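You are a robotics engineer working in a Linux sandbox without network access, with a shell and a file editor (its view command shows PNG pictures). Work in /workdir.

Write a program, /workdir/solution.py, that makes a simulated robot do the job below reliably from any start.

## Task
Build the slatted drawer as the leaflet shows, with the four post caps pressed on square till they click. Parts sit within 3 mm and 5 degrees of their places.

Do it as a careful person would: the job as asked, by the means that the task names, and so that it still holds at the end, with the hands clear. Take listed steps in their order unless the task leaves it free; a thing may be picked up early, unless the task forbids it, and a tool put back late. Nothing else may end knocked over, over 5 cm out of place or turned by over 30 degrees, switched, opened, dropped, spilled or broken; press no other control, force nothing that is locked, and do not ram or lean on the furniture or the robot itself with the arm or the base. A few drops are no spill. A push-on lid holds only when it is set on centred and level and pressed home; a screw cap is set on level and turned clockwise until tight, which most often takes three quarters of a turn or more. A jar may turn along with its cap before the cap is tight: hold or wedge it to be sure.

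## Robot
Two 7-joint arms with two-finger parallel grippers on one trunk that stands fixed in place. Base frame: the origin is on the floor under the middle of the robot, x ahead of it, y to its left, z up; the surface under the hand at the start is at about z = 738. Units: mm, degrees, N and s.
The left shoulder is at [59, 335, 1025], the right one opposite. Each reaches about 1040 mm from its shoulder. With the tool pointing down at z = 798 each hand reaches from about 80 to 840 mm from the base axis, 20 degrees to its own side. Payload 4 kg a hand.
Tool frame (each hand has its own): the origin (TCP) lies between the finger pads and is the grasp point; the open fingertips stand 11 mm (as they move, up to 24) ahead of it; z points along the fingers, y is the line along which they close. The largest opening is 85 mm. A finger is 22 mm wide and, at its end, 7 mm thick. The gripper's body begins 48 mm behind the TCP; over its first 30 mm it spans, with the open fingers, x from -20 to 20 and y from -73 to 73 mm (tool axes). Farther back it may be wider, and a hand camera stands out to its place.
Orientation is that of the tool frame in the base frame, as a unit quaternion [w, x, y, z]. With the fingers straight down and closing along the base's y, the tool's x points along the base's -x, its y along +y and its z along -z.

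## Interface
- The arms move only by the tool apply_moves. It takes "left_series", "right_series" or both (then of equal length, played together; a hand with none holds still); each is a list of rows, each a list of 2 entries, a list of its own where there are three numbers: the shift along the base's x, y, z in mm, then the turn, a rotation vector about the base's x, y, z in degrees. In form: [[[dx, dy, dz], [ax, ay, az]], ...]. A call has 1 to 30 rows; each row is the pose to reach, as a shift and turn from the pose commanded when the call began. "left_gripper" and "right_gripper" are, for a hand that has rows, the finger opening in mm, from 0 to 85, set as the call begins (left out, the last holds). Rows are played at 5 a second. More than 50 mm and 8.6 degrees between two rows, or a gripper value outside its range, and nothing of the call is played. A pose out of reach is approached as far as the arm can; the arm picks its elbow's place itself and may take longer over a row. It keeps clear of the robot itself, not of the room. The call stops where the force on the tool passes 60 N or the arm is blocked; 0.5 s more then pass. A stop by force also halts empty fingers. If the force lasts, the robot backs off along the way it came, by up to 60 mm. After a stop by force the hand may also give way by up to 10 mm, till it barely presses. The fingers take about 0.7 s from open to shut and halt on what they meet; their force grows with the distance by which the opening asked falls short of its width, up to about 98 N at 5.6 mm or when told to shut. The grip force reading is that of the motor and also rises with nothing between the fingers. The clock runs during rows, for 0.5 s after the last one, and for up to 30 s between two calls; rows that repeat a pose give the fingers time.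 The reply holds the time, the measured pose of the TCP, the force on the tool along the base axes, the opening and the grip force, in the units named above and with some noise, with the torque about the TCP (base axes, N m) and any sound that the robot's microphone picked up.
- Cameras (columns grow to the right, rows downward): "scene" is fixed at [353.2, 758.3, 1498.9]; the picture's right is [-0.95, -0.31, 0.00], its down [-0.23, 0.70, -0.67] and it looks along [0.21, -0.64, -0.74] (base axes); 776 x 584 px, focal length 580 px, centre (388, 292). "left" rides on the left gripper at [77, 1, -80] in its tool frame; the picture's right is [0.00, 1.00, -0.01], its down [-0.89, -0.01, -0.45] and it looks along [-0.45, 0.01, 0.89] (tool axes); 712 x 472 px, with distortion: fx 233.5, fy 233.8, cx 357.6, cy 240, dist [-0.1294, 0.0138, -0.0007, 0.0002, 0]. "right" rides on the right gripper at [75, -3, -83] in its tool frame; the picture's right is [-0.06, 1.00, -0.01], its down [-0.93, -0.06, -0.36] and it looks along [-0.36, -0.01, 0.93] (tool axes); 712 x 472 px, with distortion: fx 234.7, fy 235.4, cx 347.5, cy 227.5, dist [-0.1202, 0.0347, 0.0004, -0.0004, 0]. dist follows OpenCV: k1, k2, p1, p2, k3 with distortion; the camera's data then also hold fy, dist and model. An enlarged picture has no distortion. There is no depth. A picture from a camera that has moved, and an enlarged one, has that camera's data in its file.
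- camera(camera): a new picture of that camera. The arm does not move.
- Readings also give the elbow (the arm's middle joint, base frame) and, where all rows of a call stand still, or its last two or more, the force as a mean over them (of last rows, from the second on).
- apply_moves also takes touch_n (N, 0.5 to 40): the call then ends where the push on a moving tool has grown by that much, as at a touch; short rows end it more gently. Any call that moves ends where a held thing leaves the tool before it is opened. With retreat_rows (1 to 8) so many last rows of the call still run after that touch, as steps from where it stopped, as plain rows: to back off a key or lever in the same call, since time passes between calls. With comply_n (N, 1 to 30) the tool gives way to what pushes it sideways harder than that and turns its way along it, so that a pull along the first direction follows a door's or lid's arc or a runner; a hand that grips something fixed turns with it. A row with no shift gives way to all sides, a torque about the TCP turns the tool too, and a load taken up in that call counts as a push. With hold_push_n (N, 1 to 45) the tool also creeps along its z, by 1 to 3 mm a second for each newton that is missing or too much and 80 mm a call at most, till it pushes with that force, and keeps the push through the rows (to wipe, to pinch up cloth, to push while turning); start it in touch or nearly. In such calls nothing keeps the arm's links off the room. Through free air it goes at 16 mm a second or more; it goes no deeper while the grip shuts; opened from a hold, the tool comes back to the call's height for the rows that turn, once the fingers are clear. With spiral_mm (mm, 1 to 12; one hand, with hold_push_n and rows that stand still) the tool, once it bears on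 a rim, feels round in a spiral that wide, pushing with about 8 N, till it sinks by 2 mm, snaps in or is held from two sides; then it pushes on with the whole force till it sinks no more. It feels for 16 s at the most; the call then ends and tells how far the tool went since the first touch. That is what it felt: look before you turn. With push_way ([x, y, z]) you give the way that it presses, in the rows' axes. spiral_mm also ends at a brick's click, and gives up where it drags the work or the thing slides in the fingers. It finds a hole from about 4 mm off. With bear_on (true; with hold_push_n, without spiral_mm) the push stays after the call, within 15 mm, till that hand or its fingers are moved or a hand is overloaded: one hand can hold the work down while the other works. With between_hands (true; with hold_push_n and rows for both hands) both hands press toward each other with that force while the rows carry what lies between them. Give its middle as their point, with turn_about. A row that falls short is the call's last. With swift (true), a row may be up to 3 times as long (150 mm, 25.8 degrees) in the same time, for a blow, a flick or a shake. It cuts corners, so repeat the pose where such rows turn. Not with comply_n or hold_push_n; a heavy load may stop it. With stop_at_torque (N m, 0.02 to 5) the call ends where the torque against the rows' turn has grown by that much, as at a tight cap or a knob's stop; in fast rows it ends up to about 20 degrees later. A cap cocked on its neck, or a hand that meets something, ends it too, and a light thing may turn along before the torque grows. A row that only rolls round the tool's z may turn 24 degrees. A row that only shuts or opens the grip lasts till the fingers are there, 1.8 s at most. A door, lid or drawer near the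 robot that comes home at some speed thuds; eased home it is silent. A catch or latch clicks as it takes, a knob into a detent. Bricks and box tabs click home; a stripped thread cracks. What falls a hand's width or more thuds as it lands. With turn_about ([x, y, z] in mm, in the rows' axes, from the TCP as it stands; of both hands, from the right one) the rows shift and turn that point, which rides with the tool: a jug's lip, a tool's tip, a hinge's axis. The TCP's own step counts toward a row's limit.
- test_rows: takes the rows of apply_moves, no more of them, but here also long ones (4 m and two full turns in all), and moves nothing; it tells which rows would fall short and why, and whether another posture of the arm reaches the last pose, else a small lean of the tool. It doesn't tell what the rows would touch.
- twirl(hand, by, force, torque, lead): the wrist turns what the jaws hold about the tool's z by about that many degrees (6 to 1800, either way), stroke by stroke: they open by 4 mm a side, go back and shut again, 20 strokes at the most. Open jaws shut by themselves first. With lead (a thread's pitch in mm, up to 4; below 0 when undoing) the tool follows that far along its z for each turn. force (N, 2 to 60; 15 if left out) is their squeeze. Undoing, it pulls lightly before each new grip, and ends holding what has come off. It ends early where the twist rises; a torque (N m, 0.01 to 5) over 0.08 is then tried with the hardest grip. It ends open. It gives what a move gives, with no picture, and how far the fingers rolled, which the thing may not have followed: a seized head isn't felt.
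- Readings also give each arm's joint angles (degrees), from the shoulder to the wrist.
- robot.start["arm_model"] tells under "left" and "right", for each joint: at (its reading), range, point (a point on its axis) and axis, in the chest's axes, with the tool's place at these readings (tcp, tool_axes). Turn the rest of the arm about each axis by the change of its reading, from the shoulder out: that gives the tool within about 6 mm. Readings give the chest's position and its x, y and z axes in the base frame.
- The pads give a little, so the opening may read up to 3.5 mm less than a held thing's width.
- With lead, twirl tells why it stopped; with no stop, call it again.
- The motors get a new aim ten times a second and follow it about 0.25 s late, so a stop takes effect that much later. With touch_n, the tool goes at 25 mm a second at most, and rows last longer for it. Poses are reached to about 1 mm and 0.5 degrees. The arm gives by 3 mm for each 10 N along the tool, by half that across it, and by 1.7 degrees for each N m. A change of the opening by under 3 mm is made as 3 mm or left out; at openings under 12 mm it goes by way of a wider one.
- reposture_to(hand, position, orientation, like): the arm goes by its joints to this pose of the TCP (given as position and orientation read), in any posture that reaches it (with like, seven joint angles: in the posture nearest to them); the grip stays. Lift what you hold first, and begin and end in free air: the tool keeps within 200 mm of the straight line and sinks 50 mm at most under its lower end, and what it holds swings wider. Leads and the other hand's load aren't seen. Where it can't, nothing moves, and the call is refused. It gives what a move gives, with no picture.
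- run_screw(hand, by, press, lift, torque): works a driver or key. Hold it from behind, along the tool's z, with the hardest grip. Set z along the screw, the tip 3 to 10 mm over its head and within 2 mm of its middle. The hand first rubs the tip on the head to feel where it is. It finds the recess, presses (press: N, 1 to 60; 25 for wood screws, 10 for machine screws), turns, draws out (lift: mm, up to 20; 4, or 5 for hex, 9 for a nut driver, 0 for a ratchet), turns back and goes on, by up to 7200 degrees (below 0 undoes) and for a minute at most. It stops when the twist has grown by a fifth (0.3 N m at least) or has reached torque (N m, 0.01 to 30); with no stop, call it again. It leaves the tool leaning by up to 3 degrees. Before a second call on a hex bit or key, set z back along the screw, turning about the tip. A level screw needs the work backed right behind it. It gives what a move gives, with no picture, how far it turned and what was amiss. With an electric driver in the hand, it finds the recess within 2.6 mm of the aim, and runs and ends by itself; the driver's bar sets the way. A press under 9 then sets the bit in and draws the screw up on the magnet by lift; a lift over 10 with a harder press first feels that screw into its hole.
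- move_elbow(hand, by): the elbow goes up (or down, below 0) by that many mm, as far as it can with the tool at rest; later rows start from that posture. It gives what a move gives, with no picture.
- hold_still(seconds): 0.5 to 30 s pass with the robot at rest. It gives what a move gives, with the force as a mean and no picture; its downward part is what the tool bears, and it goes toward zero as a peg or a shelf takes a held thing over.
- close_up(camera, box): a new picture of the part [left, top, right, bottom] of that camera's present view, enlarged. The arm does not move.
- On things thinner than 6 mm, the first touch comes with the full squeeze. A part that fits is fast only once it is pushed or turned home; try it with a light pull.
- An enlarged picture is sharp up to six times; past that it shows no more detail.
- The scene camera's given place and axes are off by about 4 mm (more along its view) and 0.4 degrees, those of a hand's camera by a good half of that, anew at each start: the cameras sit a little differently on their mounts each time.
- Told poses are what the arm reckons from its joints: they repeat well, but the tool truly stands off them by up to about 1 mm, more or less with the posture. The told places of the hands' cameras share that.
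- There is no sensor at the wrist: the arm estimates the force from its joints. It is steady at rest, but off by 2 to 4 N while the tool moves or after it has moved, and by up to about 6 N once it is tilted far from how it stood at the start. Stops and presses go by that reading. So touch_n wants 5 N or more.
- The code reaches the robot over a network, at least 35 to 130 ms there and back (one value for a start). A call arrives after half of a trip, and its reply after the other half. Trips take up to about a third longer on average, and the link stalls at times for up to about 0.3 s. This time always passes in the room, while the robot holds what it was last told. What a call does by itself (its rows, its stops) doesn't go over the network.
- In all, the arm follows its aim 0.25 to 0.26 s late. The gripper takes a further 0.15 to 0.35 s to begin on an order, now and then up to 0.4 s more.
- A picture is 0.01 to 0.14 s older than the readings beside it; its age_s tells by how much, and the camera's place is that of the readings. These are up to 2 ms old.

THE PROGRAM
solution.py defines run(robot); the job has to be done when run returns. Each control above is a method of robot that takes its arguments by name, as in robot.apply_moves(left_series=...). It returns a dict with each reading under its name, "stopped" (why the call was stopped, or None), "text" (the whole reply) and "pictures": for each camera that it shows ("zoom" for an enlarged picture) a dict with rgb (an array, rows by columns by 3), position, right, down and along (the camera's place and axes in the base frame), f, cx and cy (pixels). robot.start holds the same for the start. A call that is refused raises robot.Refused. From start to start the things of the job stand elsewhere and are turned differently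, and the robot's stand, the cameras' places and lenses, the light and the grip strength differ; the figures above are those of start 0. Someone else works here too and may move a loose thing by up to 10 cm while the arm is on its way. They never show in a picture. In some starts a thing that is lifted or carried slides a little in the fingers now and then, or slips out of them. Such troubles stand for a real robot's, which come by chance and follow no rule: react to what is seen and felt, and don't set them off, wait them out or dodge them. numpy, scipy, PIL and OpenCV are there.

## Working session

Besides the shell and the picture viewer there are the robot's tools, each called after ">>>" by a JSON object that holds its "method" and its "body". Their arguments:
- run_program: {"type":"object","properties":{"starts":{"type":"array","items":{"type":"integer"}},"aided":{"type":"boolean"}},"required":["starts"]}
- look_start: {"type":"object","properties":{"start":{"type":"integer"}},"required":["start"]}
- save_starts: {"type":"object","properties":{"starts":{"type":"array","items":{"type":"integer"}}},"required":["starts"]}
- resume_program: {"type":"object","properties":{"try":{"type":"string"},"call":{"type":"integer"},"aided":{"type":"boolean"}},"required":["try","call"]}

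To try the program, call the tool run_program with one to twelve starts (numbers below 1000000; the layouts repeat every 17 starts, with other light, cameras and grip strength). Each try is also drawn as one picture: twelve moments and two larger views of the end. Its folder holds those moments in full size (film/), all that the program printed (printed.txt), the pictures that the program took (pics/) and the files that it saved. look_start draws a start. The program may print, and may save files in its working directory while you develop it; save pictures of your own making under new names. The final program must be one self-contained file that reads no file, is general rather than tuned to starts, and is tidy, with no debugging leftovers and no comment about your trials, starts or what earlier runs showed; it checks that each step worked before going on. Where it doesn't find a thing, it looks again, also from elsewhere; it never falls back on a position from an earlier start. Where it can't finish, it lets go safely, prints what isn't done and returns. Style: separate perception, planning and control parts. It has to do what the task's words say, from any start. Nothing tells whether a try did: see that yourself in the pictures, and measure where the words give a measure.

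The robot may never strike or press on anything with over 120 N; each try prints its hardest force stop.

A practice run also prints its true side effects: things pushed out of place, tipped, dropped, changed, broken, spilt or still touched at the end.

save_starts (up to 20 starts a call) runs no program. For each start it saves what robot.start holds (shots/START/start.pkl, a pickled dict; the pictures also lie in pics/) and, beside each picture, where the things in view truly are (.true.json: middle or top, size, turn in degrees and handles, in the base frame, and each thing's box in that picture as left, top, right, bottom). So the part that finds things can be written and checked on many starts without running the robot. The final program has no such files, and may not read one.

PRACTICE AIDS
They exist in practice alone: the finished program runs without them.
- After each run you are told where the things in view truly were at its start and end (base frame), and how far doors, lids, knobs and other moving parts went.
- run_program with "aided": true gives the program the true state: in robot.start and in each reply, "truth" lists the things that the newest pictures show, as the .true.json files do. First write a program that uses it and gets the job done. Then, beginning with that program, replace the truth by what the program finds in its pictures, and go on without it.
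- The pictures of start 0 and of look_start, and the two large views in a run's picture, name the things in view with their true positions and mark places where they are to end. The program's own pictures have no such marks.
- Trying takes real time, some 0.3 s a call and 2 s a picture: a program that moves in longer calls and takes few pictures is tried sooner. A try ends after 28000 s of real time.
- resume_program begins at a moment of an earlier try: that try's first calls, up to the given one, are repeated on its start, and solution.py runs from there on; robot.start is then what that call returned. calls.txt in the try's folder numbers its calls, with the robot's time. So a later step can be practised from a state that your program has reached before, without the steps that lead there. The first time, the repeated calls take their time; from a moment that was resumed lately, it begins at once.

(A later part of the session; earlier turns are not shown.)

```bash
cd /workdir && cat src/g_job.py
```

```text
# ======================================================================================
# The job
# ======================================================================================

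SURVEY_HEIGHT = 1070.0
SURVEY = [(440, 520), (440, 380), (440, 235), (440, 90), (590, 110), (600, 250), (600, 390), (580, 520)]
SURVEY_CHANGES = [(0, 0, 0), (45, -65, 25), (-35, -35, -25)]    # x, y and spin, for looking from elsewhere
NUDGES = [(0, 0), (0, 0), (1.5, 0), (-1.5, 0), (0, 1.5), (0, -1.5), (3, 0), (-3, 0), (0, 3), (0, -3)]
MOST_SETBACKS = 6       # in a row, with no further part built


def surroundings(body, margin=(40, 45, 0)):
    """The corners of the space round a body that a close look should take in."""
    return Box(body.bounds().pose, body.bounds().half + margin).corners()


class Builder:
    def __init__(self, robot):
        self.hands = [Hand(robot, "left"), Hand(robot, "right")]
        self.scene = Scene()
        self.steps = []
        self.survey_changes = itertools.cycle(SURVEY_CHANGES)
        self.rack_home = None       # where the short rack stood, while it is slid nearer
        self.rack_tries = 3         # how often sliding it back may still hold the job up

    def partner(self, hand):
        return self.hands[hand is self.hands[0]]

    def loads(self):
        return [hand.load for hand in self.hands if hand.load]

    def load_planner(self, hand):
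        return Planner(self.scene, [hand], hand.load.kind, [hand.hold()])

    # ---- Getting about ----

    def travel(self, hand, goal, opening=None):
        """Takes a hand over everything on the table to `goal`, with the other hand out of the way."""
        self.park(self.partner(hand))
        self.go(hand, goal, opening)

    def go(self, hand, goal, opening=None):
        scene, other = self.scene, self.partner(hand)
        hull = Solid.hand(max(hand.gap, opening or 0), hand.load)
        room = room_of(scene.bodies + ([other.held()] if other.load else []), other.boxes())
        floor = scene.table + 150 * scene.scale
        route = plan_route(hand.arm, hand.aim, goal, hand.joints[6], hull, room, floor)
        hand.follow(route, opening)

    def park(self, hand):
        pose = tool_pose((SURVEY[0][0], hand.arm.sign * SURVEY[0][1], SURVEY_HEIGHT), -90 * hand.arm.sign)
        if difference(hand.aim, pose)[0] > 10:
            self.go(hand, pose, None if hand.load else 30)
            hand.relax()

    # ---- Looking round ----

    def survey(self):
        """Pictures of the whole table, from other places than the last time."""
        views, (ahead, aside, spin) = [], next(self.survey_changes)
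        for hand, (x, y) in itertools.product(self.hands, SURVEY):
            sign = hand.arm.sign
            pose = tool_pose((x + ahead, sign * (y + aside), SURVEY_HEIGHT), sign * (spin - 90))
            self.travel(hand, hand.arm.clamp(pose))
            views.append(hand.look(None, hand.held().boxes() if hand.load else ()))
        return views

    def feel_bottom(self):
        """Touches the bottom's top face with shut fingers, and returns its height."""
        bottom = self.scene.bottom
        spots = [bottom.pose @ upright(-35 * np.cos(np.radians(spin)), 0, fingertip(0), spin) @ frame(rotation=FINGERS_DOWN)
                 for spin in (0, 180)]
        hand, pose = min(itertools.product(self.hands, spots), key=lambda pair: pair[0].arm.strain(pair[1]))
        self.travel(hand, raised(pose, 30), 0)
        views = [hand.look()]
        if not hand.feel(raised(pose, -20), 6, 2):
            raise Trouble("the drawer bottom is not where it was seen")
        top = hand.pose[2, 3] - fingertip(0)
        hand.follow([raised(pose, 60)])
        return top, views

    def views_round(self, hand, place, height, points=None):
        """Pictures from four sides of a place, from `height` over it."""
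        sign, views = hand.arm.sign, []
        out = unit((place - hand.arm.shoulder) * (X + Y))
        aside = np.cross(Z, out)
        for spin, lean in ((-125, -10 * aside), (-80, 25 * sign * out - 15 * aside),
                           (0, -28 * aside), (125, -10 * aside)):
            pose = tool_pose(place + height * Z, heading(out) + sign * spin, lean)
            self.travel(hand, hand.arm.clamp(pose), 30)
            views.append(hand.look(points))
        return views

    def views_round_bottom(self, hand, height):
        bottom = self.scene.bottom
        corners = np.vstack([body.bounds().corners() for body in self.scene.group(bottom)])
        return self.views_round(hand, bottom.pose[:3, 3], height, corners)

    def get_bearings(self):
        """Measures the bottom, the cameras and the table's height, then finds all other things."""
        scene = self.scene = Scene()
        for hand in self.hands:
            hand.mount = Mount()
            self.park(hand)
        views = self.survey()
        balance_colours(views, scene.table)
        scene.outline = find_table(views, scene.table)
        bottom = find_bottom(views, scene, 12, 0.06)
        if bottom is None:
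            raise Trouble("the drawer bottom was not found")
        scene.set_bottom(bottom)
        scene.bodies += filter(None, [find_leaflet(views, scene.table)])
        for hand in self.hands[::-1]:
            views += self.views_round_bottom(hand, 170)
        top, near = self.feel_bottom()
        if not scene.calibrate(views + near, [hand.mount for hand in self.hands], top):
            raise Trouble("the drawer bottom could not be measured")
        scene.take_stock(views)
        self.steps = building_steps(scene.bottom)

    # ---- Taking parts ----

    def seize(self, hand, part, grip):
        """Looks closely at a part and grips it. Returns the part as it lies in the tool frame."""
        scene = self.scene
        reach_in = part.top() - part.pose[2, 3] - GRIP_FLOOR[part.kind] * scene.scale
        over, views = hand.arm.clamp(raised(part.pose @ grip.pose, reach_in + LOOK)), []
        if not scene.in_sight(part, (over @ hand.camera)[:3, 3]):
            views = self.views_round(hand, part.middle(), scene.table + 185 - part.middle()[2], surroundings(part))
        self.travel(hand, over, grip.opening)
        views.append(hand.look(surroundings(part)))
        if not (scene.track(part, views) and scene.pinpoint(part, views)):
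            if not part.base:
                scene.forget([part])
            raise Trouble(f"a {part.kind} is not where it was seen")
        if not scene.grooves_agree(part, views):
            raise Trouble("a post's grooves face another way than it seemed")
        hand.follow([raised(part.pose @ grip.pose, reach_in + 5)])
        load = hand.clasp(part, grip)
        scene.move([part], hand.pose @ inverse(grip.pose) @ inverse(part.pose))
        return load

    def draw_out(self, hand, spot):
        """Lifts the held part until it is free of `spot`."""
        seated = hand.load.at(spot.pose) if spot else hand.held()
        for force in (25, 40):
            rise = seated.foot() + clear_height(spot) - hand.held().foot()
            if rise < 3 or not hand.feel(raised(hand.aim, rise), force, 5):
                return
        raise Trouble(f"a {hand.load.kind} is stuck")

    def pick(self, hand, part, grip):
        hand.load = self.seize(hand, part, grip)
        self.scene.forget([part])
        self.draw_out(hand, part.spot)

    def let_go(self, hand):
        hand.load = None
        hand.set_fingers(hand.grip.opening)
        hand.follow([hand.arm.clamp(raised(hand.aim, 50))])

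    def examine(self, hand):
        """The other hand looks from the side at how a held board has slid or turned in the fingers."""
        if hand.load.kind not in BOARDS:
            return
        other, own = self.partner(hand), inverse(hand.load.pose)
        options = [(*meeting([hand.arm, other.arm], [own, view], self.scene.table + MEETING_HEIGHT), view)
                   for view in side_views(hand.held(), hand.pads())]
        strain, pose, view = min(options, key=lambda option: option[0])
        if not np.isfinite(strain):
            return
        self.travel(hand, pose @ own)
        self.go(other, pose @ view)
        held = hand.held()
        views = [other.look(surroundings(held, 40), hand.boxes())]
        motion = slide_in_fingers(held, hand.pads(), views)
        DEBUG("  examine", round(strain, 1), MOTION(motion, held), SHOW(views, [held], motion), CHECK(held.at(motion @ held.pose)))
        hand.load.pose = inverse(hand.pose) @ motion @ held.pose

    # ---- Putting parts in ----

    def sight(self, hand, spot):
        """Measures where `spot` and the held part are. Returns how far that part seems to have sunk."""
        held = hand.held()
        view = hand.look(np.vstack([held.bounds().corners(), surroundings(held.at(spot.pose))]))
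        motion, sag = shift_in_fingers(held, hand.pads(), view)
        hand.load.pose = inverse(hand.pose) @ motion @ held.pose
        if held.kind == CAP and hole_on_top(hand.held(), [view]):
            hand.load = hand.load.turned(180 * X)
            raise Trouble("a cap is held upside down")
        if spot.base and not self.scene.track(spot.base, [view], [hand.held()]):
            raise Trouble(f"the {spot.base.kind} is not where it was seen")
        return sag

    def lower(self, hand, spot, nudge, sag):
        """Feels the held part down into `spot`, and returns whether it went all the way in."""
        seated = shifted(spot.pose, hand.pads()[:3, :2] @ nudge) @ inverse(hand.load.pose)
        radii, height = [1.2] if spot.kind in BOARDS else [1.5, 2.3, 3.2], np.inf
        hand.follow([raised(seated, clear_height(spot) - 3)])
        while True:
            hand.feel(raised(seated, -9), 6, 3)
            before, height = height, hand.held().pose[2, 3] - spot.pose[2, 3]
            DEBUG("  sunk", spot.kind, nudge, radii, "to", round(height, 1), np.round(hand.pose[:2, 3] - seated[:2, 3], 1), hand.reading("ft_force"))
            if height < 4.5 or (height < 8.5 and abs(height - sag) < 2.5):
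                return True
            if height > before - 2:
                if not radii or (spot.kind in BOARDS and height > 1.3 * TAB):
                    return False
                hand.wiggle(radii.pop(0))

    def insert(self, hand, spot):
        """Lines the held part up over its spot and feels it in."""
        for attempt, nudge in enumerate(NUDGES):
            self.travel(hand, raised(spot.pose, clear_height(spot)) @ inverse(hand.load.pose))
            sag = self.sight(hand, spot)
            if (attempt or abs(sag) < 9) and self.lower(hand, spot, nudge, sag):
                return
            self.draw_out(hand, spot)
            self.examine(hand)
            if not np.isfinite(self.load_planner(hand).transfer(hand.held(), spot).cost):
                break
        raise Trouble(f"a {spot.kind} does not go in")

    def put(self, hand, spot, seat):
        """Puts the held part in `spot`, lets go and checks how it stands."""
        scene = self.scene
        hand.clicked = False
        self.insert(hand, spot)
        home = seat and (spot.kind != CAP or hand.press())
        part = Body(spot.kind, spot.pose, scene.scale, spot)
        scene.bodies.append(part)
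        self.let_go(hand)
        views = [hand.look(surroundings(part))]
        stands = scene.track(part, views) and scene.confirm(part, views)
        if home and scene.grooves_agree(part, views):
            scene.built[seat] = part
        if not stands:
            raise Trouble(f"a {part.kind} does not stand as it was put")

    def press_home(self, cap):
        """Presses on a cap's top with shut fingers."""
        top = cap.pose[:3, 3] + CAP_HEIGHT * cap.scale * Z
        poses = [(hand.arm.strain(raised(pose, 30)) + abs(lean), hand, pose)
                 for hand, spin, lean in itertools.product(self.hands, range(0, 360, 30), (0, 12, -12, 24, -24))
                 for pose in [tool_pose(top, spin, lean * turn(spin * Z) @ X) @ frame(-fingertip(0) * Z)]]
        _, hand, pose = min(poses, key=lambda option: option[0])
        self.travel(hand, raised(pose, 30), 0)
        hand.clicked = False
        hand.feel(raised(pose, -6), 6, 3)
        clicked = hand.press()
        hand.follow([raised(pose, 30)])
        if not clicked:
            raise Trouble("a cap does not click")

    def transfer(self, way):
        DEBUG("TRANSFER", way.part.kind, way.hand and way.hand.side, "tilt", way.grip and round(angle_between(way.grip.pose[:3, 2], -Z) * np.sign(way.grip.pose[2, 0] + 1e-9)), "cost", round(way.cost, 1), "seat" if way.seat else "stopover", np.round(way.spot.local[:3, 3]))
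        if way.hand is None:
            if way.part.kind == CAP:
                self.press_home(way.part)
            self.scene.built[way.seat] = way.part
            return
        ends = [pose @ way.grip.pose for pose in (way.part.pose, way.spot.pose)]
        try:
            if not way.hand.load:
                self.pick(way.hand, way.part, way.grip)
            self.put(way.hand, way.spot, way.seat)
        except Trouble:
            self.scene.mishaps += ends
            raise

    # ---- Parts that fell, or that turned in the fingers ----

    def seek(self, kind, views):
        """Looks closely at what, in `views`, may be a fallen part. Returns whether it was one."""
        scene = self.scene
        for suspect in scene.suspects(kind, views)[:3]:
            place = suspect.middle()
            close = self.views_round(self.hands[int(place[1] < 0)], place, scene.table + 185 - place[2])
            if any(scene.admit(part, close) for part in scene.suspects(kind, close, [suspect])[:2]):
                return True
        return False

    def close_in(self, hand, part, grip, blinds=()):
        """Comes at a part along the fingers, looking twice, and takes it."""
        self.go(hand, hand.arm.clamp(backed(part.pose @ grip.pose, STANDOFF)), grip.opening)
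        views = [hand.look(surroundings(part, 25), blinds)]
        hand.follow([backed(part.pose @ grip.pose, 48)])
        views.append(hand.look(surroundings(part, 25), blinds))
        seen, support = fit_stray(part, views, self.scene.apart_from([part]), (3, 3, 3, 2, 2, 2), (8, 8, 8, 0, 0, 0))
        DEBUG("  close in", part.kind, round(support, 2), TWIST(inverse(part.pose @ grip.pose) @ seen.pose @ grip.pose), CHECK(part, part.pose @ grip.pose), CHECK(seen, part.pose @ grip.pose), SHOW(views, [seen], np.eye(4)))
        try:
            if support < 0.55:
                raise Trouble(f"a {part.kind} is not where it was thought to be")
            hand.follow([backed(seen.pose @ grip.pose, 36)])
            load = hand.clasp(seen, grip)
        except Trouble:
            self.scene.mishaps.append(seen.pose @ grip.pose)
            hand.withdraw(grip.opening, 45)
            raise
        hand.load = min(load.ways_up(), key=lambda way: way.pose[2, 2])

    def retrieve(self, stray):
        """Picks a fallen part up and puts it in or by. False if the fingers can't get at it yet."""
        way = Relay(self.scene, self.hands, stray, self.open_seats(stray.kind)).pick_up()
        if way:
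            hand, grip = way
            self.park(self.partner(hand))
            self.close_in(hand, stray, grip)
            self.scene.forget([stray])
            self.draw_out(hand, None)
            self.unload(hand, self.open_seats(stray.kind))
        elif drag := plan_drag(self.scene, self.hands, stray):
            self.drag(*drag)
            raise Trouble(f"a {stray.kind} lay where the fingers could not close on it")
        return bool(way)

    def drag(self, hand, path):
        """Sets shut fingers on a part, or behind it, and takes it along over the table."""
        DEBUG("DRAG", hand.side, np.round(path[0][:3, 3]), np.round(path[-1][:3, 3]), len(path), round(angle_between(path[0][:3, 2], -Z)))
        self.travel(hand, raised(path[0], 25), 0)
        on_top = hand.feel(raised(path[0], -5), 5)
        manner = dict(hold_push_n=6, push_way=[0, 0, -1]) if on_top else dict(touch_n=7)
        hand.play(subdivide([raised(pose, hand.aim[2, 3] - pose[2, 3]) for pose in path], 6, 2)[1:], **manner)
        DEBUG("  dragged", on_top, np.round(hand.pose[:3, 3] - path[-1][:3, 3]), hand.reading("ft_force"))
        hand.aim = hand.pose
        hand.follow([hand.arm.clamp(raised(hand.aim, 40))])

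    def hand_over(self, giver, seats):
        """The other hand takes the part that `giver` holds."""
        taker, hold = self.partner(giver), giver.hold()
        relay = Relay(self.scene, self.hands, giver.held(), seats)
        way = relay.hand_over(giver, hold, 1) or relay.hand_over(giver, hold, 2)
        if not way:
            raise Trouble(f"a {giver.load.kind} cannot be held so that it goes in")
        grip, pose = way
        DEBUG("HANDOVER", giver.load.kind, giver.side, np.round(pose[:3, 3]), round(angle_between(hold.pose[:3, 2], grip.pose[:3, 2])))
        self.travel(giver, pose @ hold.pose)
        self.close_in(taker, giver.held(), grip, giver.boxes())
        giver.withdraw(hold.opening, STANDOFF)

    def lay_down(self, hand):
        """Lays the held part on the freest place of the table."""
        scene, near = self.scene, np.array([480, 150 * hand.arm.sign])
        places = [place for radius in (125, 90, 60, 30) for place in scene.free_places(near, radius, 1)]
        pose = tool_pose((0, 0, 0), -90 * hand.arm.sign) @ inverse(hand.pads()) @ hand.pose
        hung = hand.load.at(pose @ hand.load.pose)
        pose = shifted(pose, [*[*places, near][0] - hung.middle()[:2], scene.table - hung.foot()])
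        self.travel(hand, hand.arm.clamp(raised(pose, 130)))
        hand.feel(raised(pose, -10), 7)
        self.let_go(hand)

    # ---- Making room ----

    def free_caps(self):
        for cap in self.scene.loose(CAP):
            if way := way_out_for(cap, self.scene, self.hands):
                self.transfer(way)

    def racked(self, kind):
        return [part for part in self.supply(kind) if part.base and part.base.kind == SHORT_RACK]

    def slide_rack(self, motions):
        """Slides the short rack over the table by a part that stands in it."""
        scene = self.scene
        way = cheapest(Planner(scene, self.hands, part.kind).transfer(part, Spot(part.kind, None, motions[-1] @ part.pose, 0))
                       for part in self.racked(SHORT)[:1] or self.racked(DIVIDER))
        if not way:
            raise Trouble("the rack cannot be slid")
        hand, handle, rack = way.hand, way.part, way.part.base
        DEBUG("SLIDE", way.cost, MOTION(motions[-1], rack))
        self.seize(hand, handle, way.grip)
        start = hand.aim
        stopped = hand.play([motion @ start for motion in motions], touch_n=14)
        scene.move(scene.group(rack), hand.aim @ inverse(start))
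        self.let_go(hand)
        if not scene.track_led(rack, handle, [hand.look(surroundings(rack))]) or stopped:
            raise Trouble("the rack did not slide to where it should")

    def fetch_rack(self):
        """Brings the short rack nearer, if its farthest part is out of reach."""
        parts = self.racked(SHORT) + self.racked(DIVIDER)
        if len(parts) == KIT[SHORT] + KIT[DIVIDER]:
            if motions := slide_nearer(self.scene, self.hands, max(parts, key=lambda part: part.pose[0, 3])):
                self.rack_home = parts[0].base.pose if self.rack_home is None else self.rack_home
                self.slide_rack(motions)

    def return_rack(self):
        parts = self.racked(SHORT) + self.racked(DIVIDER)
        if parts and self.rack_home is not None and self.rack_tries:
            self.rack_tries -= 1
            if motions := slide_back(self.scene, parts[0].base, self.rack_home):
                self.slide_rack(motions)
            self.rack_home = None

    def shift_divider(self, slats):
        """Moves the tall divider to another slot, where it leaves the fingers more room at `slats`."""
        def hindered(place):
            return sum(norm(slat.pose[:2, 3] - place.pose[:2, 3]) < 55 for slat in slats)

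        for divider in self.racked(DIVIDER):
            planner = Planner(self.scene, self.hands, DIVIDER)
            slots = [slot for slot in self.scene.stores(DIVIDER, None) if hindered(slot) < hindered(divider)]
            if way := cheapest(planner.transfer(divider, slot, None, 20 * hindered(slot)) for slot in slots):
                self.transfer(way)

    # ---- The leaflet's steps ----

    def supply(self, kind):
        """The loose parts of a kind: first those that wait in the drawer, then from near to far."""
        return sorted(self.scene.loose(kind), key=lambda part: (part.base is not self.scene.bottom, part.pose[0, 3]))

    def open_seats(self, kind=None):
        """The seats still to fill in the first step that isn't done."""
        left = ([seat for seat in step if seat not in self.scene.built] for step in self.steps)
        return [seat for seat in next(filter(None, left), []) if kind in (None, seat.kind)]

    def unload(self, hand, seats):
        """Takes the part that a hand holds toward one of `seats`, or else puts it by."""
        for _ in range(4 if hand.setbacks < 3 else 0):
            self.examine(hand)
            held, planner = hand.held(), self.load_planner(hand)
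            ways = planner.next_transfers([held], seats) if seats and hand.setbacks < 2 else []
            if way := ways[0] if ways else planner.put_by(held):
                self.transfer(way)
                return
            try:
                self.hand_over(hand, seats)
            except Trouble:
                if hand.load:
                    self.lay_down(hand)
                raise
            hand = self.partner(hand)
        self.lay_down(hand)
        raise Trouble(f"there is no place in reach for a {held.kind}")

    def advance(self, seats):
        """Makes the hardest of the transfers toward `seats`, while there is the most room for it."""
        kinds, ways = sorted({seat.kind for seat in seats}), []
        if SHORT in kinds:
            self.free_caps()
            self.fetch_rack()
            self.shift_divider(self.supply(SHORT)[:sum(seat.kind == SHORT for seat in seats)])
        if DIVIDER in kinds:
            self.return_rack()
        for kind in kinds:
            own = [seat for seat in seats if seat.kind == kind]
            parts = self.supply(kind)[:len(own) if kind == SHORT else None]
            ways += Planner(self.scene, self.hands, kind).next_transfers(parts, own)
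        if not ways:
            raise Trouble(f"no {kinds[0]} can be taken to its place")
        self.transfer(max(ways, key=lambda way: way.cost))

    def inspect(self):
        """Looks the drawer over from all sides; what doesn't stand right counts as not built."""
        scene = self.scene
        views = [view for hand in self.hands for view in self.views_round_bottom(hand, 235)]
        scene.track(scene.bottom, views)
        amiss = [part for part in scene.built.values() if not scene.confirm(part, views)]
        if amiss:
            raise Trouble(f"a {amiss[0].kind} does not stand right")

    def clear_hands(self):
        for hand in sorted(self.hands, key=lambda hand: bool(hand.load)):
            if hand.opening == 0 and not hand.load:
                hand.set_fingers(min(hand.gap + 14, 85))
            self.park(hand)

    def recover(self):
        """Looks the whole table over, and frees the hands of what they hold."""
        self.clear_hands()
        views = self.survey()
        self.scene.review(views)
        self.scene.take_stock(views, self.loads())
        for hand in self.hands:
            if hand.load:
                hand.setbacks += 1
                self.unload(hand, self.open_seats(hand.load.kind))
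        for kind in KIT:
            while self.scene.missing(kind) and self.seek(kind, views):
                pass

    def attempt(self):
        if self.steps:
            self.recover()
        else:
            self.get_bearings()
        while seats := self.open_seats():
            if not any(self.retrieve(stray) for stray in self.scene.strays()):
                self.advance(seats)
        self.inspect()

    def wind_up(self):
        """Puts by what the hands hold, slides the rack back and takes the hands clear."""
        for hand in self.hands:
            with suppress(Trouble):
                if hand.load:
                    self.unload(hand, [])
        for action in (self.return_rack, self.clear_hands):
            with suppress(Trouble):
                action()

    def build(self):
        """Does the job. Returns None, or the trouble that it could not get past."""
        setbacks, most_built, last = 0, 0, None
        while setbacks < MOST_SETBACKS:
            try:
                self.attempt()
                last = None
                break
            except Trouble as trouble:
                DEBUG("TROUBLE", trouble)
                setbacks = setbacks + 1 if len(self.scene.built) <= most_built else 1
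                most_built, last = max(most_built, len(self.scene.built)), trouble
        self.wind_up()
        return last


def run(robot):
    builder = Builder(robot)
    trouble = builder.build()
    if trouble:
        left = Counter(KIT) - Counter(part.kind for part in builder.scene.built.values())
        print(f"Not done: {trouble}. Not in place:", ", ".join(f"{n} x {kind}" for kind, n in left.items()))
    else:
        print("The drawer is built, and all four caps have clicked.")
    if builder.rack_home is not None:
        print("Not done: the short rack is not back in its place.")
```

```bash
cd /workdir && cat src/d_scene.py
```

```text
# ---- Keeping track of the scene ------------------------------------------------------

def stands_in(part, spot):
    offset = carry(inverse(spot.pose), part.pose[:3, 3])
    return part.tilt() < 5 and np.all(np.abs(offset) < (40 if part.kind in BOARDS else 8, 8, 20))


def spot_of(part, fixture):
    """The slot of `fixture` in which `part` stands, if any."""
    return next((spot for spot in slots_of(fixture, part.kind) if stands_in(part, spot)), None)


class Scene:
    """What is known of the table and of the things on it."""

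    def __init__(self):
        self.bodies, self.built = [], {}
        self.bottom, self.scale = None, 1.0
        self.table, self.outline = 738.0, None
        self.mishaps = []       # the tool's poses at both ends of the transfers that went wrong

    def set_bottom(self, bottom):
        self.bodies = [bottom] + [body for body in self.bodies if body is not self.bottom]
        self.bottom, self.table, self.scale = bottom, bottom.foot(), bottom.scale

    def loose(self, kind):
        """The things of a kind that stand as the kit is laid out, or that wait in the drawer."""
        return [body for body in self.apart_from([*self.built.values(), *self.strays()]) if body.kind == kind]

    def strays(self):
        """The parts that lie where they fell."""
        return [part for part in self.bodies if part.kind in KIT and not part.base
                and (part.kind != CAP or part.tilt() > 3 or part.foot() > self.table + 3)]

    def group(self, body):
        """What `body` stands in, followed by all that stands in that."""
        base = body.base or body
        return [base] + [other for other in self.bodies if other.base is base]

    def apart_from(self, bodies):
        return [body for body in self.bodies if body not in bodies]

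    def move(self, bodies, motion):
        for body in bodies:
            body.pose = motion @ body.pose

    def in_sight(self, part, eye):
        """Whether most of a part can be seen from `eye`."""
        points = part.bounds().outline(8)
        hidden = [box.hides(eye, points) for other in self.apart_from(self.group(part)) for box in other.boxes()]
        return np.any(hidden, axis=0).mean() < 0.4

    def finished(self):
        """The scene with the whole drawer standing in it."""
        scene = copy(self)
        scene.bodies = self.bodies + [Body(seat.kind, seat.pose, self.scale, seat) for seat in self.seats()]
        return scene

    def calibrate(self, views, mounts, top):
        """Fits the cameras' mounts and the kit's size to the bottom, whose `top` was felt.

        Each view alone puts the bottom somewhere; the mounts' shifts and the size that
        reconcile these places are the start for a fit to all views at once.
        """
        count = 4 + 3 * len(mounts)
        rows = [np.eye(count)[2:3] * 3, np.eye(count)[3:] / 4]
        values, yaws = [[3 * top], np.zeros(count - 3)], []
        showing = [view for view in views if view.shows(self.bottom.bounds().outline(20), []).mean() > 0.55]
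        for view in showing:
            alone = fit([self.bottom], [view], (9, 9, 9, 0.1, 0.1, 1), (12, 12, 15, 0, 0, 0))
            seen = alone.motion @ self.bottom.pose
            if alone.support > 0.6:
                rows.append(np.column_stack([np.eye(3), view.pose[:3, 3] - seen[:3, 3],
                                             *[-view.pose[:3, :3] * (view.mount is m) for m in mounts]]))
                values.append(seen[:3, 3])
                yaws.append(wrap(yaw_of(seen) - yaw_of(self.bottom.pose)))
        if len(yaws) < max(4, 0.85 * len(showing)):
            return False
        rows, values, weights = np.vstack(rows), np.concatenate(values), 1.0
        for _ in range(6):
            answer = np.linalg.lstsq((rows.T * weights).T, values * weights)[0]
            weights = 1 / np.sqrt(1 + ((rows @ answer - values) / 2) ** 2)
        for mount, shift in zip(mounts, answer[4:].reshape(-1, 3)):
            mount.correction = mount.correction @ frame(shift)
        guess = Body(BOTTOM, upright(*answer[:2], top, yaw_of(self.bottom.pose) + np.median(yaws)),
                     self.scale * (1 + answer[3]))
        DEBUG("calibration start", round(guess.scale, 4), np.round(answer, 1), "top", top)
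        fine = fit([guess], views, (5, 5, 0.3, 0, 0, 2), growth=0.03, mounts=mounts)
        for mount, correction in fine.corrections.items():
            mount.correction = correction
        self.set_bottom(Body(BOTTOM, fine.motion @ guess.pose, guess.scale * fine.growth))
        DEBUG("calibration", round(self.scale, 4), round(self.table, 1), round(fine.support, 2), *[TWIST(m.correction) for m in mounts], CHECK(self.bottom), TRUESCALE())
        return fine.support > 0.6

    def track(self, body, views, screens=()):
        """Follows a small shift of the group that `body` belongs to. False if it isn't there."""
        group = self.group(body)
        self.move(group, frame((self.table - group[0].foot()) * Z))
        result = fit_resting(group, views, [*self.apart_from(group), *screens], 6, 3 if group[1:] else 6)
        DEBUG("  track", group[0].kind, round(result.support, 2), round(result.firmness, 2), MOTION(result.motion, body), np.round(result.spread[:3], 1), SHOW(views, group, result.motion, screens))
        if result.sound:
            self.move(group, result.motion)
        return result.sound

    def track_led(self, rack, handle, views):
        """Finds a rack that was slid by `handle`, and that may have strayed along that part's slot."""
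        rest = [body for body in self.group(rack) if body is not handle]
        result = fit(rest, views, (12, 2, 0.7, 0.1, 0.1, 3), (24, 2, 0, 0, 0, 3), self.apart_from(rest))
        DEBUG("  track led", round(result.support, 2), round(result.firmness, 2), MOTION(result.motion, rack), SHOW(views, rest, result.motion))
        if result.sound:
            self.move(rest, result.motion)
        return result.sound

    def pinpoint(self, part, views):
        """Fits a standing part closely. False if it isn't there."""
        others = self.apart_from([part])
        if part.kind in BOARDS:
            result = fit_lengthwise(part, views, (7, 1.5, 0, 0, 0, 3), (7, 1.5, 0, 0, 0, 1.5), others)
        else:
            result = fit([part], views, (1.5, 1.5, 0, 0, 0, 3), (1.5, 1.5, 0, 0, 0, 6), others)
        DEBUG("  pinpoint", part.kind, round(result.support, 2), round(result.firmness, 2), MOTION(result.motion, part), np.round(result.spread[:2], 1), CHECK(part.at(result.motion @ part.pose)), SHOW(views, [part], result.motion))
        if result.sound:
            self.move([part], result.motion)
        return result.sound

    def confirm(self, part, views):
        """Whether a part is seen to stand where it is thought to."""
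        result = fit([part], views, (0.7, 0.7, 1, 0.4, 0.4, 0.4), None, self.apart_from([part]))
        shift, angle = difference(result.motion @ part.bounds().pose, part.bounds().pose)
        DEBUG("  confirm", part.kind, round(result.support, 2), round(result.firmness, 2), round(shift, 1), round(angle, 1), CHECK(part), SHOW(views, [part], result.motion))
        return result.support > 0.48 and shift < 5.5 and angle < 4

    def grooves_agree(self, part, views):
        """Whether a post's grooves face as was thought; if not, its pose is put right."""
        if part.kind != POST:
            return True
        yaw, margin = groove_turn(part, views, self.apart_from([part]))
        if yaw and margin > 0.22:
            part.pose = part.pose @ upright(0, 0, 0, yaw)
            return False
        return True

    def forget(self, bodies):
        self.bodies = self.apart_from(bodies)
        self.built = {seat: part for seat, part in self.built.items() if part not in bodies}

    def review(self, views):
        """Follows what has shifted a little, and forgets what is no longer where it was."""
        self.forget(self.strays())
        if not self.track(self.bottom, views):
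            self.follow_bottom(views)
        for base in [body for body in self.bodies if not body.base and body.kind not in (BOTTOM, LEAFLET)]:
            if not self.track(base, views):
                self.forget(self.group(base))
        self.forget([part for part in self.bodies if part.base and not self.confirm(part, views)])

    def follow_bottom(self, views):
        """Finds the bottom anew after it was moved, with all that stands in it."""
        seen = find_bottom(views, self, 0.7, 0)
        if seen:
            yaw = wrap(yaw_of(seen.pose) - yaw_of(self.bottom.pose), 180) + yaw_of(self.bottom.pose)
            self.move(self.group(self.bottom), upright(*seen.pose[:3, 3], yaw) @ inverse(self.bottom.pose))

    def take_stock(self, views, held=()):
        """Searches `views` for the parts that are neither known nor `held`, and for their fixtures."""
        for kind in FIXTURE_FOR:
            self.search(kind, views, held)
        for post in self.strays():
            if post.kind == POST:
                post.pose = post.pose @ upright(0, 0, 0, groove_turn(post, views, self.apart_from([post]))[0])
        for kind in (HOLDER, LONG_RACK, SHORT_RACK):
            parts = [body for body in self.bodies if FIXTURE_FOR.get(body.kind) == kind and not body.base]
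            if parts and not self.loose(kind):
                self.bodies += filter(None, [self.find_fixture(kind, parts, views)])
            for part, fixture in itertools.product(parts, self.loose(kind)):
                part.spot = spot_of(part, fixture)
            self.forget([part for part in parts if not part.base])
        self.search(CAP, views, held)
        for cap in self.loose(CAP):
            cap.pose = right_way_round(cap, views, ()).pose
        DEBUG("stock", *["\n   " + body.kind + " " + CHECK(body) for body in self.bodies])

    def missing(self, kind, held=()):
        return KIT[kind] - sum(body.kind == kind for body in (*self.bodies, *held))

    def search(self, kind, views, held):
        if missing := self.missing(kind, held):
            model = Body(kind, upright(0, 0, self.table + REST_HEIGHT[kind] * self.scale), self.scale)
            self.bodies += find(model, views, self.bodies, missing, self.outline)

    def suspects(self, kind, views, hints=()):
        return find_strays(Body(kind, np.eye(4), self.scale), views, self, hints)

    def admit(self, part, views):
        """Takes a suspect on as a known part, if close `views` bear it out."""
        part, support = laid_level(right_way_round(part, views, self.bodies), views, self.bodies, self.table)
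        DEBUG("  admit", part.kind, round(support, 2), round(part.tilt()), CHECK(part))
        if support > 0.75:
            for spot in self.vacant(self.seats(part.kind) + self.slots(part.kind)):
                if stands_in(part, spot) and abs(part.pose[2, 3] - spot.pose[2, 3]) < 5:
                    part.spot = spot
            self.bodies.append(part)
        return support > 0.75

    def find_fixture(self, kind, parts, views):
        """Finds the holder or rack in which most of `parts` stand."""
        model, guesses = Body(kind, np.eye(4), self.scale), []
        for part in parts:
            yaws = [yaw_of(part.pose)]
            if kind == HOLDER:
                yaws = [heading(other.middle() - part.middle()) for other in parts if other is not part]
                yaws = yaws or [yaw_of(part.pose) + a + b for a in (0, 90) for b in (-6, 0, 6)]
            for yaw, slot in itertools.product(yaws, slots_of(model, part.kind)):
                guess = model.at(upright(*part.pose[:2, 3], self.table, yaw) @ upright(*-slot.pose[:2, 3], 0))
                filled = sum(spot_of(other, guess) is not None for other in parts)
                if all(norm(guess.middle() - old.middle()) > 6 or abs(wrap(yaw - yaw_of(old.pose), 180)) > 3
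                       for _, old in guesses):
                    guesses.append((filled, guess))
        most, best, best_score = max(filled for filled, _ in guesses), None, 0.8
        doubt = (2, 5, 0, 0, 0, 3) if kind == HOLDER else (6, 0, 0, 0, 0, 1)
        for guess in [guess for filled, guess in guesses if filled == most]:
            for along in (0,) if kind == HOLDER else (0, -11, 11, -22, 22):
                fixture = guess.at(guess.pose @ frame(along * X))
                result = fit([fixture], views, doubt, doubt, self.bodies)
                if result.support + result.firmness > best_score:
                    best, best_score = fixture.at(result.motion @ fixture.pose), result.support + result.firmness
        DEBUG("fixture", kind, most, round(best_score, 2), *[np.round(carry(inverse(best.pose), part.pose[:3, 3]) / self.scale) for part in parts if best])
        return best

    def occupant(self, spot):
        return next((part for part in self.bodies if part.kind in KIT and stands_in(part, spot)), None)

    def vacant(self, spots):
        return [spot for spot in spots if not self.occupant(spot)]

    def free_places(self, near, radius, count):
        """Places on the table, between the known things and `radius` clear of them."""
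        outline = cv2.convexHull(np.float32([body.pose[:2, 3] for body in self.bodies]))
        grid = np.array([(x, y, self.table + 10) for x in range(260, 720, 20) for y in range(-500, 520, 20)
                         if cv2.pointPolygonTest(outline, (x, y), False) >= 0]).reshape(-1, 3)
        clear = np.min([body.bounds().distance(grid) for body in self.bodies], axis=0)
        places = []
        for place in sorted(grid[clear > radius], key=lambda place: norm(place[:2] - near[:2])):
            if len(places) < count and all(norm(place - other) > 80 for other in places):
                places.append(place)
        return [place[:2] for place in places]

    def seats(self, kind=None):
        return [seat for step in building_steps(self.bottom) for seat in step if kind in (None, seat.kind)]

    def slots(self, kind):
        return [slot for fixture in self.loose(FIXTURE_FOR.get(kind)) for slot in slots_of(fixture, kind)]

    def stores(self, kind, near):
        """Where a part can be put by: in its fixture or, for a cap, on the table `near` a place."""
        if kind == CAP:
            return [spot for place in self.free_places(near, 45, 4)
                    for spot in Spot(CAP, None, upright(*place, self.table), 0).turns(45)]
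        return [spot for slot in self.vacant(self.slots(kind)) for spot in slot.turns(90 if kind == POST else 180)]

    def stopovers(self, seat):
        """Where a part on its way to `seat` can be set down and gripped anew."""
        spots = self.stores(seat.kind, np.array([450, seat.pose[1, 3] / 2]))
        alike = [spot for spot in self.seats(seat.kind) if spot.depth == seat.depth and seat.kind != CAP]
        return spots + [spot for other in self.vacant(alike)
                        for spot in other.turns(90 if seat.kind == POST else 180)]
```

```bash
cd /workdir && awk '$1>=440' runs/030_start281/log.txt | cut -c1-190 | head -150
```

```text
   drawer bottom err(0.2 0.8 -0.3, 0.3 tilt 0) 
   leaflet at(946 44 847, -3) 
   corner post err(-0.1 0.6 -0.7, 0.2 tilt 0) 
   corner post err(0.2 0.9 -0.9, -0.3 tilt 0) 
   corner post err(-0.4 0.8 -0.6, 0.1 tilt 0) 
   corner post err(0.4 0.4 -0.8, -0.1 tilt 0) 
   long slat err(-1.5 0.5 0.1, 0.5 tilt 0) 
   long slat err(-1.3 0.6 0.2, 0.6 tilt 0) 
   long slat err(-1.1 0.4 0.2, 0.6 tilt 0) 
   long slat err(-0.7 0.3 0.1, 0.6 tilt 0) 
   short slat err(-0.8 0.5 0.5, 0.3 tilt 0) 
   short slat err(-1.5 1.2 0.4, 0.6 tilt 0) 
   short slat err(-1.5 0.9 0.6, 0.5 tilt 0) 
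   short slat err(-1.4 0.8 1.0, 0.4 tilt 0) 
   divider err(-1.1 0.9 0.6, 0.3 tilt 0) 
   post holder at(654 -282 746, -54) 
   long rack at(458 432 751, 81) 
   short rack at(675 387 751, 77) 
   post cap err(0.4 1.5 0.0, 0.7 tilt 0) 
   post cap err(0.3 -0.1 -0.1, 0.4 tilt 0) 
   post cap at(362 -25 744, 11) 
   post cap at(495 -443 744, 79)
   drawer bottom err(-0.9 1.0 -0.4, 0.3 tilt 0) 
   leaflet at(946 44 847, -3) 
   corner post err(-0.4 0.8 0.1, -0.9 tilt 0) 
   corner post err(-0.3 0.7 0.4, -0.7 tilt 0) 
   long slat err(-1.8 0.6 0.0, 0.5 tilt 0) 
   long slat err(-1.6 0.6 0.1, 0.5 tilt 0) 
   long slat err(-1.4 0.5 0.2, 0.6 tilt 0) 
   long slat err(-1.1 0.3 0.2, 0.6 tilt 0) 
   short slat err(-1.0 0.3 0.5, 0.3 tilt 0) 
   short slat err(-1.6 1.0 0.5, 0.6 tilt 0) 
   short slat err(-1.7 0.8 0.7, 0.5 tilt 0) 
   short slat err(-1.6 0.7 1.0, 0.4 tilt 0) 
   divider err(-1.3 0.7 0.7, 0.3 tilt 0) 
   post holder at(650 -284 747, -51) 
   long rack at(457 432 751, 81) 
   short rack at(675 387 751, 77) 
   post cap err(-0.5 1.4 1.0, 0.7 tilt 0) 
   post cap err(0.2 -0.0 0.0, 0.6 tilt 0) 
   post cap at(361 -25 744, 11) 
   post cap at(495 -443 744, 79) 
   corner post err(-0.4 1.0 0.5, -0.7 tilt 0)
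   drawer bottom err(0.1 1.1 -1.4, 0.5 tilt 0) 
   leaflet at(946 44 847, -3) 
   long slat err(-1.6 -1.5 -0.5, 0.2 tilt 0) 
   long slat err(-0.8 0.9 -0.2, 0.2 tilt 0) 
   short slat err(-1.3 0.3 0.8, -0.2 tilt 0) 
   short slat err(-1.3 1.2 1.2, 0.7 tilt 0) 
   post holder at(650 -284 747, -51) 
   long rack at(458 433 751, 81) 
   short rack at(675 387 752, 77) 
   post cap err(0.4 -0.1 -0.4, 0.5 tilt 0) 
   post cap at(361 -25 745, 11) 
   post cap at(495 -442 744, 79) 
   corner post err(0.6 1.5 -1.4, 0.5 tilt 0) 
   corner post err(-1.5 0.7 -1.0, 0.5 tilt 0) 
   corner post err(-0.1 -0.2 -0.8, 0.5 tilt 0) 
   corner post err(1.0 0.5 -1.1, 1.5 tilt 0) 
   post cap err(0.7 0.4 -0.9, -0.4 tilt 0) 
   long slat err(-0.4 0.7 -1.1, -0.5 tilt 0) 
   long slat err(-0.3 0.5 -1.5, 0.5 tilt 0) 
   short slat err(-0.0 1.1 -1.5, -0.5 tilt 0) 
   short slat err(0.4 0.1 -1.2, 0.5 tilt 0)
   drawer bottom err(0.4 1.2 -2.1, 0.5 tilt 0) 
   leaflet at(946 44 847, -3) 
   long slat err(-1.9 -2.0 0.4, -0.0 tilt 0) 
   short slat err(-1.8 0.3 1.1, 0.7 tilt 0) 
   short slat err(-1.9 1.1 1.5, 0.5 tilt 0) 
   post holder at(650 -285 747, -52) 
   long rack at(457 432 751, 81) 
   short rack at(674 387 752, 77) 
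   post cap err(0.5 -0.1 -0.3, 0.3 tilt 0) 
   post cap at(362 -25 745, 11) 
   post cap at(495 -443 744, 80) 
   corner post err(0.7 1.6 -1.9, 0.5 tilt 0) 
   corner post err(-1.3 0.8 -2.0, 0.5 tilt 0) 
   corner post err(0.0 -0.1 -1.7, 0.5 tilt 0) 
   corner post err(1.1 0.6 -1.6, 1.5 tilt 0) 
   post cap err(0.9 0.6 -0.4, -0.0 tilt 0) 
   long slat err(-0.1 0.8 -2.1, -0.5 tilt 0) 
   long slat err(-0.1 0.6 -2.0, 0.5 tilt 0) 
   short slat err(0.2 1.2 -2.2, 0.5 tilt 0) 
   short slat err(0.6 0.2 -1.9, 0.5 tilt 0) 
   divider err(-1.5 -0.1 0.6, 0.3 tilt 0)
440  906.1   gripped 7.5 7.8 31.7 [-0.9, 2.5, 2.7]
446  922.2   lengthwise 1.05=0.77/0.43@-13.1 1.02=0.75/0.42@-12.2 3.19=0.95/0.95@-0.2 3.34=0.95/0.95@-0.2 3.19=0.95/0.95@-0.2 1.24=0.81/0.36@14.7 1.24=0.81/0.36@14.7
446  922.2   side view [0.27 0.31 0.24 0.29 0.95 0.95 0.52 0.28 0.24 0.22 0.19] 0.95 [2.2 -1.1 -1.4 | 0.1 -1.0 1.7]
446  922.2   examine 0.0 [0.2 -1.0 1.0 | 0.0 0.0 0.0]  err(-0.8 -0.8 0.1, -0.8 tilt 134)
446  922.2 TRANSFER long slat right tilt 10 cost 3.9 seat [ 0. 71. 45.]
449  930.6   load long slat 0.98 [1.0 -0.1 8.3 | -0.1 2.8 -0.1]
449  930.6   track drawer bottom 0.86 0.82 [-0.9 0.5 -0.8 | 0.0 0.2 -0.2] [0.1 0.1 0.2] 
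451  937.0   sunk long slat (0, 0) [1.2] to 1.8 [ 0.6 -0.3] [-0.6, 1.5, 1.5]
454  939.9   track drawer bottom 0.9 0.9 [0.1 -0.2 -1.1 | 0.0 0.1 0.1] [0.1 0.1 0.1] 
454  939.9   confirm long slat 0.98 0.98 0.8 0.1 err(-0.7 -0.6 -1.1, 0.4 tilt 180) 
454  939.9 TRANSFER long slat left tilt 0 cost 2.5 seat [  0. -71.  45.]
457  947.9   track long rack 0.92 0.83 [0.4 0.2 -0.1 | 0.0 -0.1 0.0] [0.1 0.1 0.2] 
457  947.9   lengthwise 0.98=0.90/0.23@-16.1 1.27=0.92/0.41@-10.2 1.26=0.92/0.41@-10.1 3.94=0.99/0.99@2.9 3.80=0.99/0.99@2.9 1.99=0.93/0.44@16.4 1.95=0.93/0.41@18.0
457  947.9   pinpoint long slat 0.99 0.99 [0.5 2.9 0.0 | 0.0 0.0 -0.1] [0.4 0.1] err(-1.0 1.1 0.3, -0.1 tilt 0) 
460  953.0   gripped 7.5 7.8 31.6 [2.8, 1.5, 0.3]
463  958.7   load long slat 0.98 [-0.3 0.7 1.2 | 0.1 2.9 0.1]
463  958.7   track drawer bottom 0.85 0.82 [0.2 -0.8 -0.9 | -0.1 -0.2 -0.0] [0.1 0.1 0.1] 
465  965.2   sunk long slat (0, 0) [1.2] to 0.8 [ 0.3 -0.4] [0.8, 1.4, 0.3]
468  968.1   track drawer bottom 0.9 0.85 [-0.2 0.7 -0.0 | -0.1 -0.3 0.2] [0.1 0.1 0.1] 
468  968.1   confirm long slat 0.98 0.98 0.3 0.2 err(-0.9 1.9 -0.4, 0.5 tilt 0) 
468  968.1 TRANSFER short slat left tilt 0 cost 2.4 seat [116.   0.  45.]
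470  972.1   track short rack 0.97 0.95 [0.7 -0.1 -0.2 | -0.0 0.1 -0.1] [0.1 0.1 0.1] 
470  972.1   lengthwise 1.29=0.87/0.57@-17.5 1.33=0.90/0.59@-13.5 3.82=0.99/0.98@-0.2 3.97=0.99/0.98@-0.2 3.82=0.99/0.98@-0.2 1.54=0.83/0.09@12.5 1.59=0.84/0.18@13.1
470  972.1   pinpoint short slat 0.99 0.98 [-0.1 -0.2 -0.0 | -0.0 -0.0 0.0] [0.3 0.1] err(-1.2 0.0 0.7, 0.6 tilt 0) 
473  977.4   gripped 7.5 7.8 31.9 [0.8, 2.0, 0.7]
476  984.0   load short slat 0.99 [-0.3 0.3 -0.3 | 0.3 0.5 -0.3]
476  984.0   track drawer bottom 0.87 0.85 [0.7 -0.3 -0.9 | 0.5 -0.0 -0.2] [0.1 0.1 0.1] 
478  990.4   sunk short slat (0, 0) [1.2] to 0.4 [0.6 0.1] [0.9, 1.3, 1.4]
481  993.5   track drawer bottom 0.84 0.78 [-0.4 -0.2 -1.4 | -0.0 0.0 0.1] [0.1 0.1 0.1] 
481  993.5   confirm short slat 0.86 0.85 0.3 0.2 err(-0.9 0.2 -0.5, 0.4 tilt 0) 
481  993.5 TRANSFER short slat left tilt 0 cost 2.3 seat [-116.    0.   45.]
483  998.2   track short rack 0.96 0.95 [-0.2 -0.2 0.0 | -0.0 0.1 -0.1] [0.1 0.1 0.1] 
483  998.2   lengthwise 1.34=0.88/0.61@-17.7 1.23=0.89/0.49@-13.7 3.80=0.99/0.96@-0.3 3.94=0.99/0.96@-0.2 3.79=0.99/0.95@-0.2 1.54=0.84/0.10@11.8 1.55=0.84/0.15@12.7
483  998.2   pinpoint short slat 0.99 0.96 [0.1 -0.3 0.0 | 0.0 0.0 -0.1] [0.3 0.1] err(-1.3 0.4 1.2, 0.2 tilt 0) 
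486 1003.5   gripped 7.5 7.8 31.2 [2.7, 2.8, 0.6]
489 1010.1   load short slat 0.98 [0.4 0.2 0.1 | 0.1 1.6 -0.1]
489 1010.1   track drawer bottom 0.8 0.73 [-0.3 -0.3 0.2 | -0.3 0.0 -0.0] [0.1 0.1 0.1] 
491 1016.5   sunk short slat (0, 0) [1.2] to 0.2 [0.1 0. ] [2.2, 0.7, 3.1]
494 1019.4   track drawer bottom 0.8 0.73 [-0.2 -0.2 0.2 | -0.0 -0.0 0.1] [0.1 0.1 0.1] 
494 1019.4   confirm short slat 0.93 0.93 0.3 0.3 err(-0.5 -0.8 -0.0, 0.4 tilt 0) 
494 1019.4 TRANSFER divider left tilt 0 cost 0.8 seat [0. 0. 0.]
496 1023.9   track short rack 0.94 0.9 [-0.5 0.4 -0.0 | -0.0 -0.1 -0.0] [0.1 0.1 0.2] 
496 1023.9   lengthwise 0.84=0.85/0.13@-16.6 1.09=0.88/0.24@-13.4 3.77=0.98/0.98@0.2 3.92=0.99/0.98@0.3 3.79=0.99/0.99@0.3 2.06=0.89/0.51@10.1 2.07=0.89/0.52@10.2
496 1023.9   pinpoint divider 0.99 0.98 [-0.0 0.3 -0.0 | 0.0 -0.0 -0.1] [0.3 0.1] err(-0.4 0.5 0.2, -0.0 tilt 0) 
499 1029.4   gripped 7.5 7.8 31.9 [0.8, 0.1, -0.3]
502 1036.0   load divider 0.96 [0.2 0.2 0.0 | 0.1 0.4 -0.1]
502 1036.0   track drawer bottom 0.8 0.75 [0.6 0.6 -0.7 | 0.0 -0.1 0.0] [0.  0.1 0.1] 
505 1044.2   sunk divider (0, 0) [1.2] to 36.7 [ 0.5 -0.9] [1.1, 1.0, 0.3]
506 1045.7   sunk divider (0, 0) [1.2] to 31.6 [-0.8 -0.1] [0.3, 1.3, 0.5]
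507 1047.9   sunk divider (0, 0) [1.2] to 17.1 [ 0.2 -0.3] [2.1, 1.2, -0.6]
508 1049.2   sunk divider (0, 0) [1.2] to 15.3 [ 0.5 -0.8] [1.0, 1.8, 0.9]
510 1054.3   sunk divider (0, 0) [] to 15.2 [ 0.5 -0.8] [0.9, 1.8, 1.6]
515 1066.6   lengthwise 0.44=0.46/0.13@-18.6 0.51=0.52/0.14@-13.1 3.77=0.96/0.96@0.0 3.92=0.96/0.96@0.0 3.77=0.96/0.96@0.0 0.33=0.45/0.03@12.0 0.30=0.41/0.04@18.3
515 1066.6   side view [0.16 0.16 0.15 0.18 0.18 0.19 0.96 0.96 0.96 0.95 0.14] 0.96 [-3.7 -1.1 -2.1 | 0.1 18.8 0.1]
515 1066.6   examine 0.0 [6.6 2.7 2.7 | 0.0 -13.3 13.4]  err(-1.1 -0.3 -0.0, 0.6 tilt 48)
518 1073.3   load divider 0.96 [-0.2 0.0 1.1 | 0.0 -0.2 -0.2]
518 1073.3   track drawer bottom 0.76 0.67 [4.7 -1.1 -0.3 | 0.1 0.0 0.0] [0.  0.  0.1] 
521 1083.9   sunk divider (0, 0) [1.2] to -0.4 [-0.3 -0.2] [1.9, 1.6, -0.3]
524 1086.7   track drawer bottom 0.75 0.72 [0.1 0.0 -0.5 | -0.0 0.0 -0.0] [0.  0.  0.1] 
524 1086.7   confirm divider 0.88 0.87 0.2 0.1 err(-1.1 0.7 -0.2, 0.5 tilt 0) 
524 1086.7 TRANSFER post cap right tilt 0 cost 4.3 seat [-116.   71.   91.]
527 1095.4   track post cap 0.96 0.93 [-0.7 0.2 -0.2 | 0.0 -0.0 -0.1] [0.1 0.3 0.5] 
527 1095.4   pinpoint post cap 0.96 0.93 [-0.0 -0.0 -0.0 | 0.0 0.0 -0.0] [0.1 0.2] err(0.1 0.8 0.1, -0.1 tilt 0) 
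530 1100.0   gripped 29.2 29.1 31.7 [-2.0, 0.2, 0.4]
533 1105.0   load post cap 0.97 [-0.1 0.1 -0.4 | -0.0 -0.0 0.0] [0.2 0.4 0.2]  err(-0.6 -0.9 0.1, 0.4 tilt 1)
```

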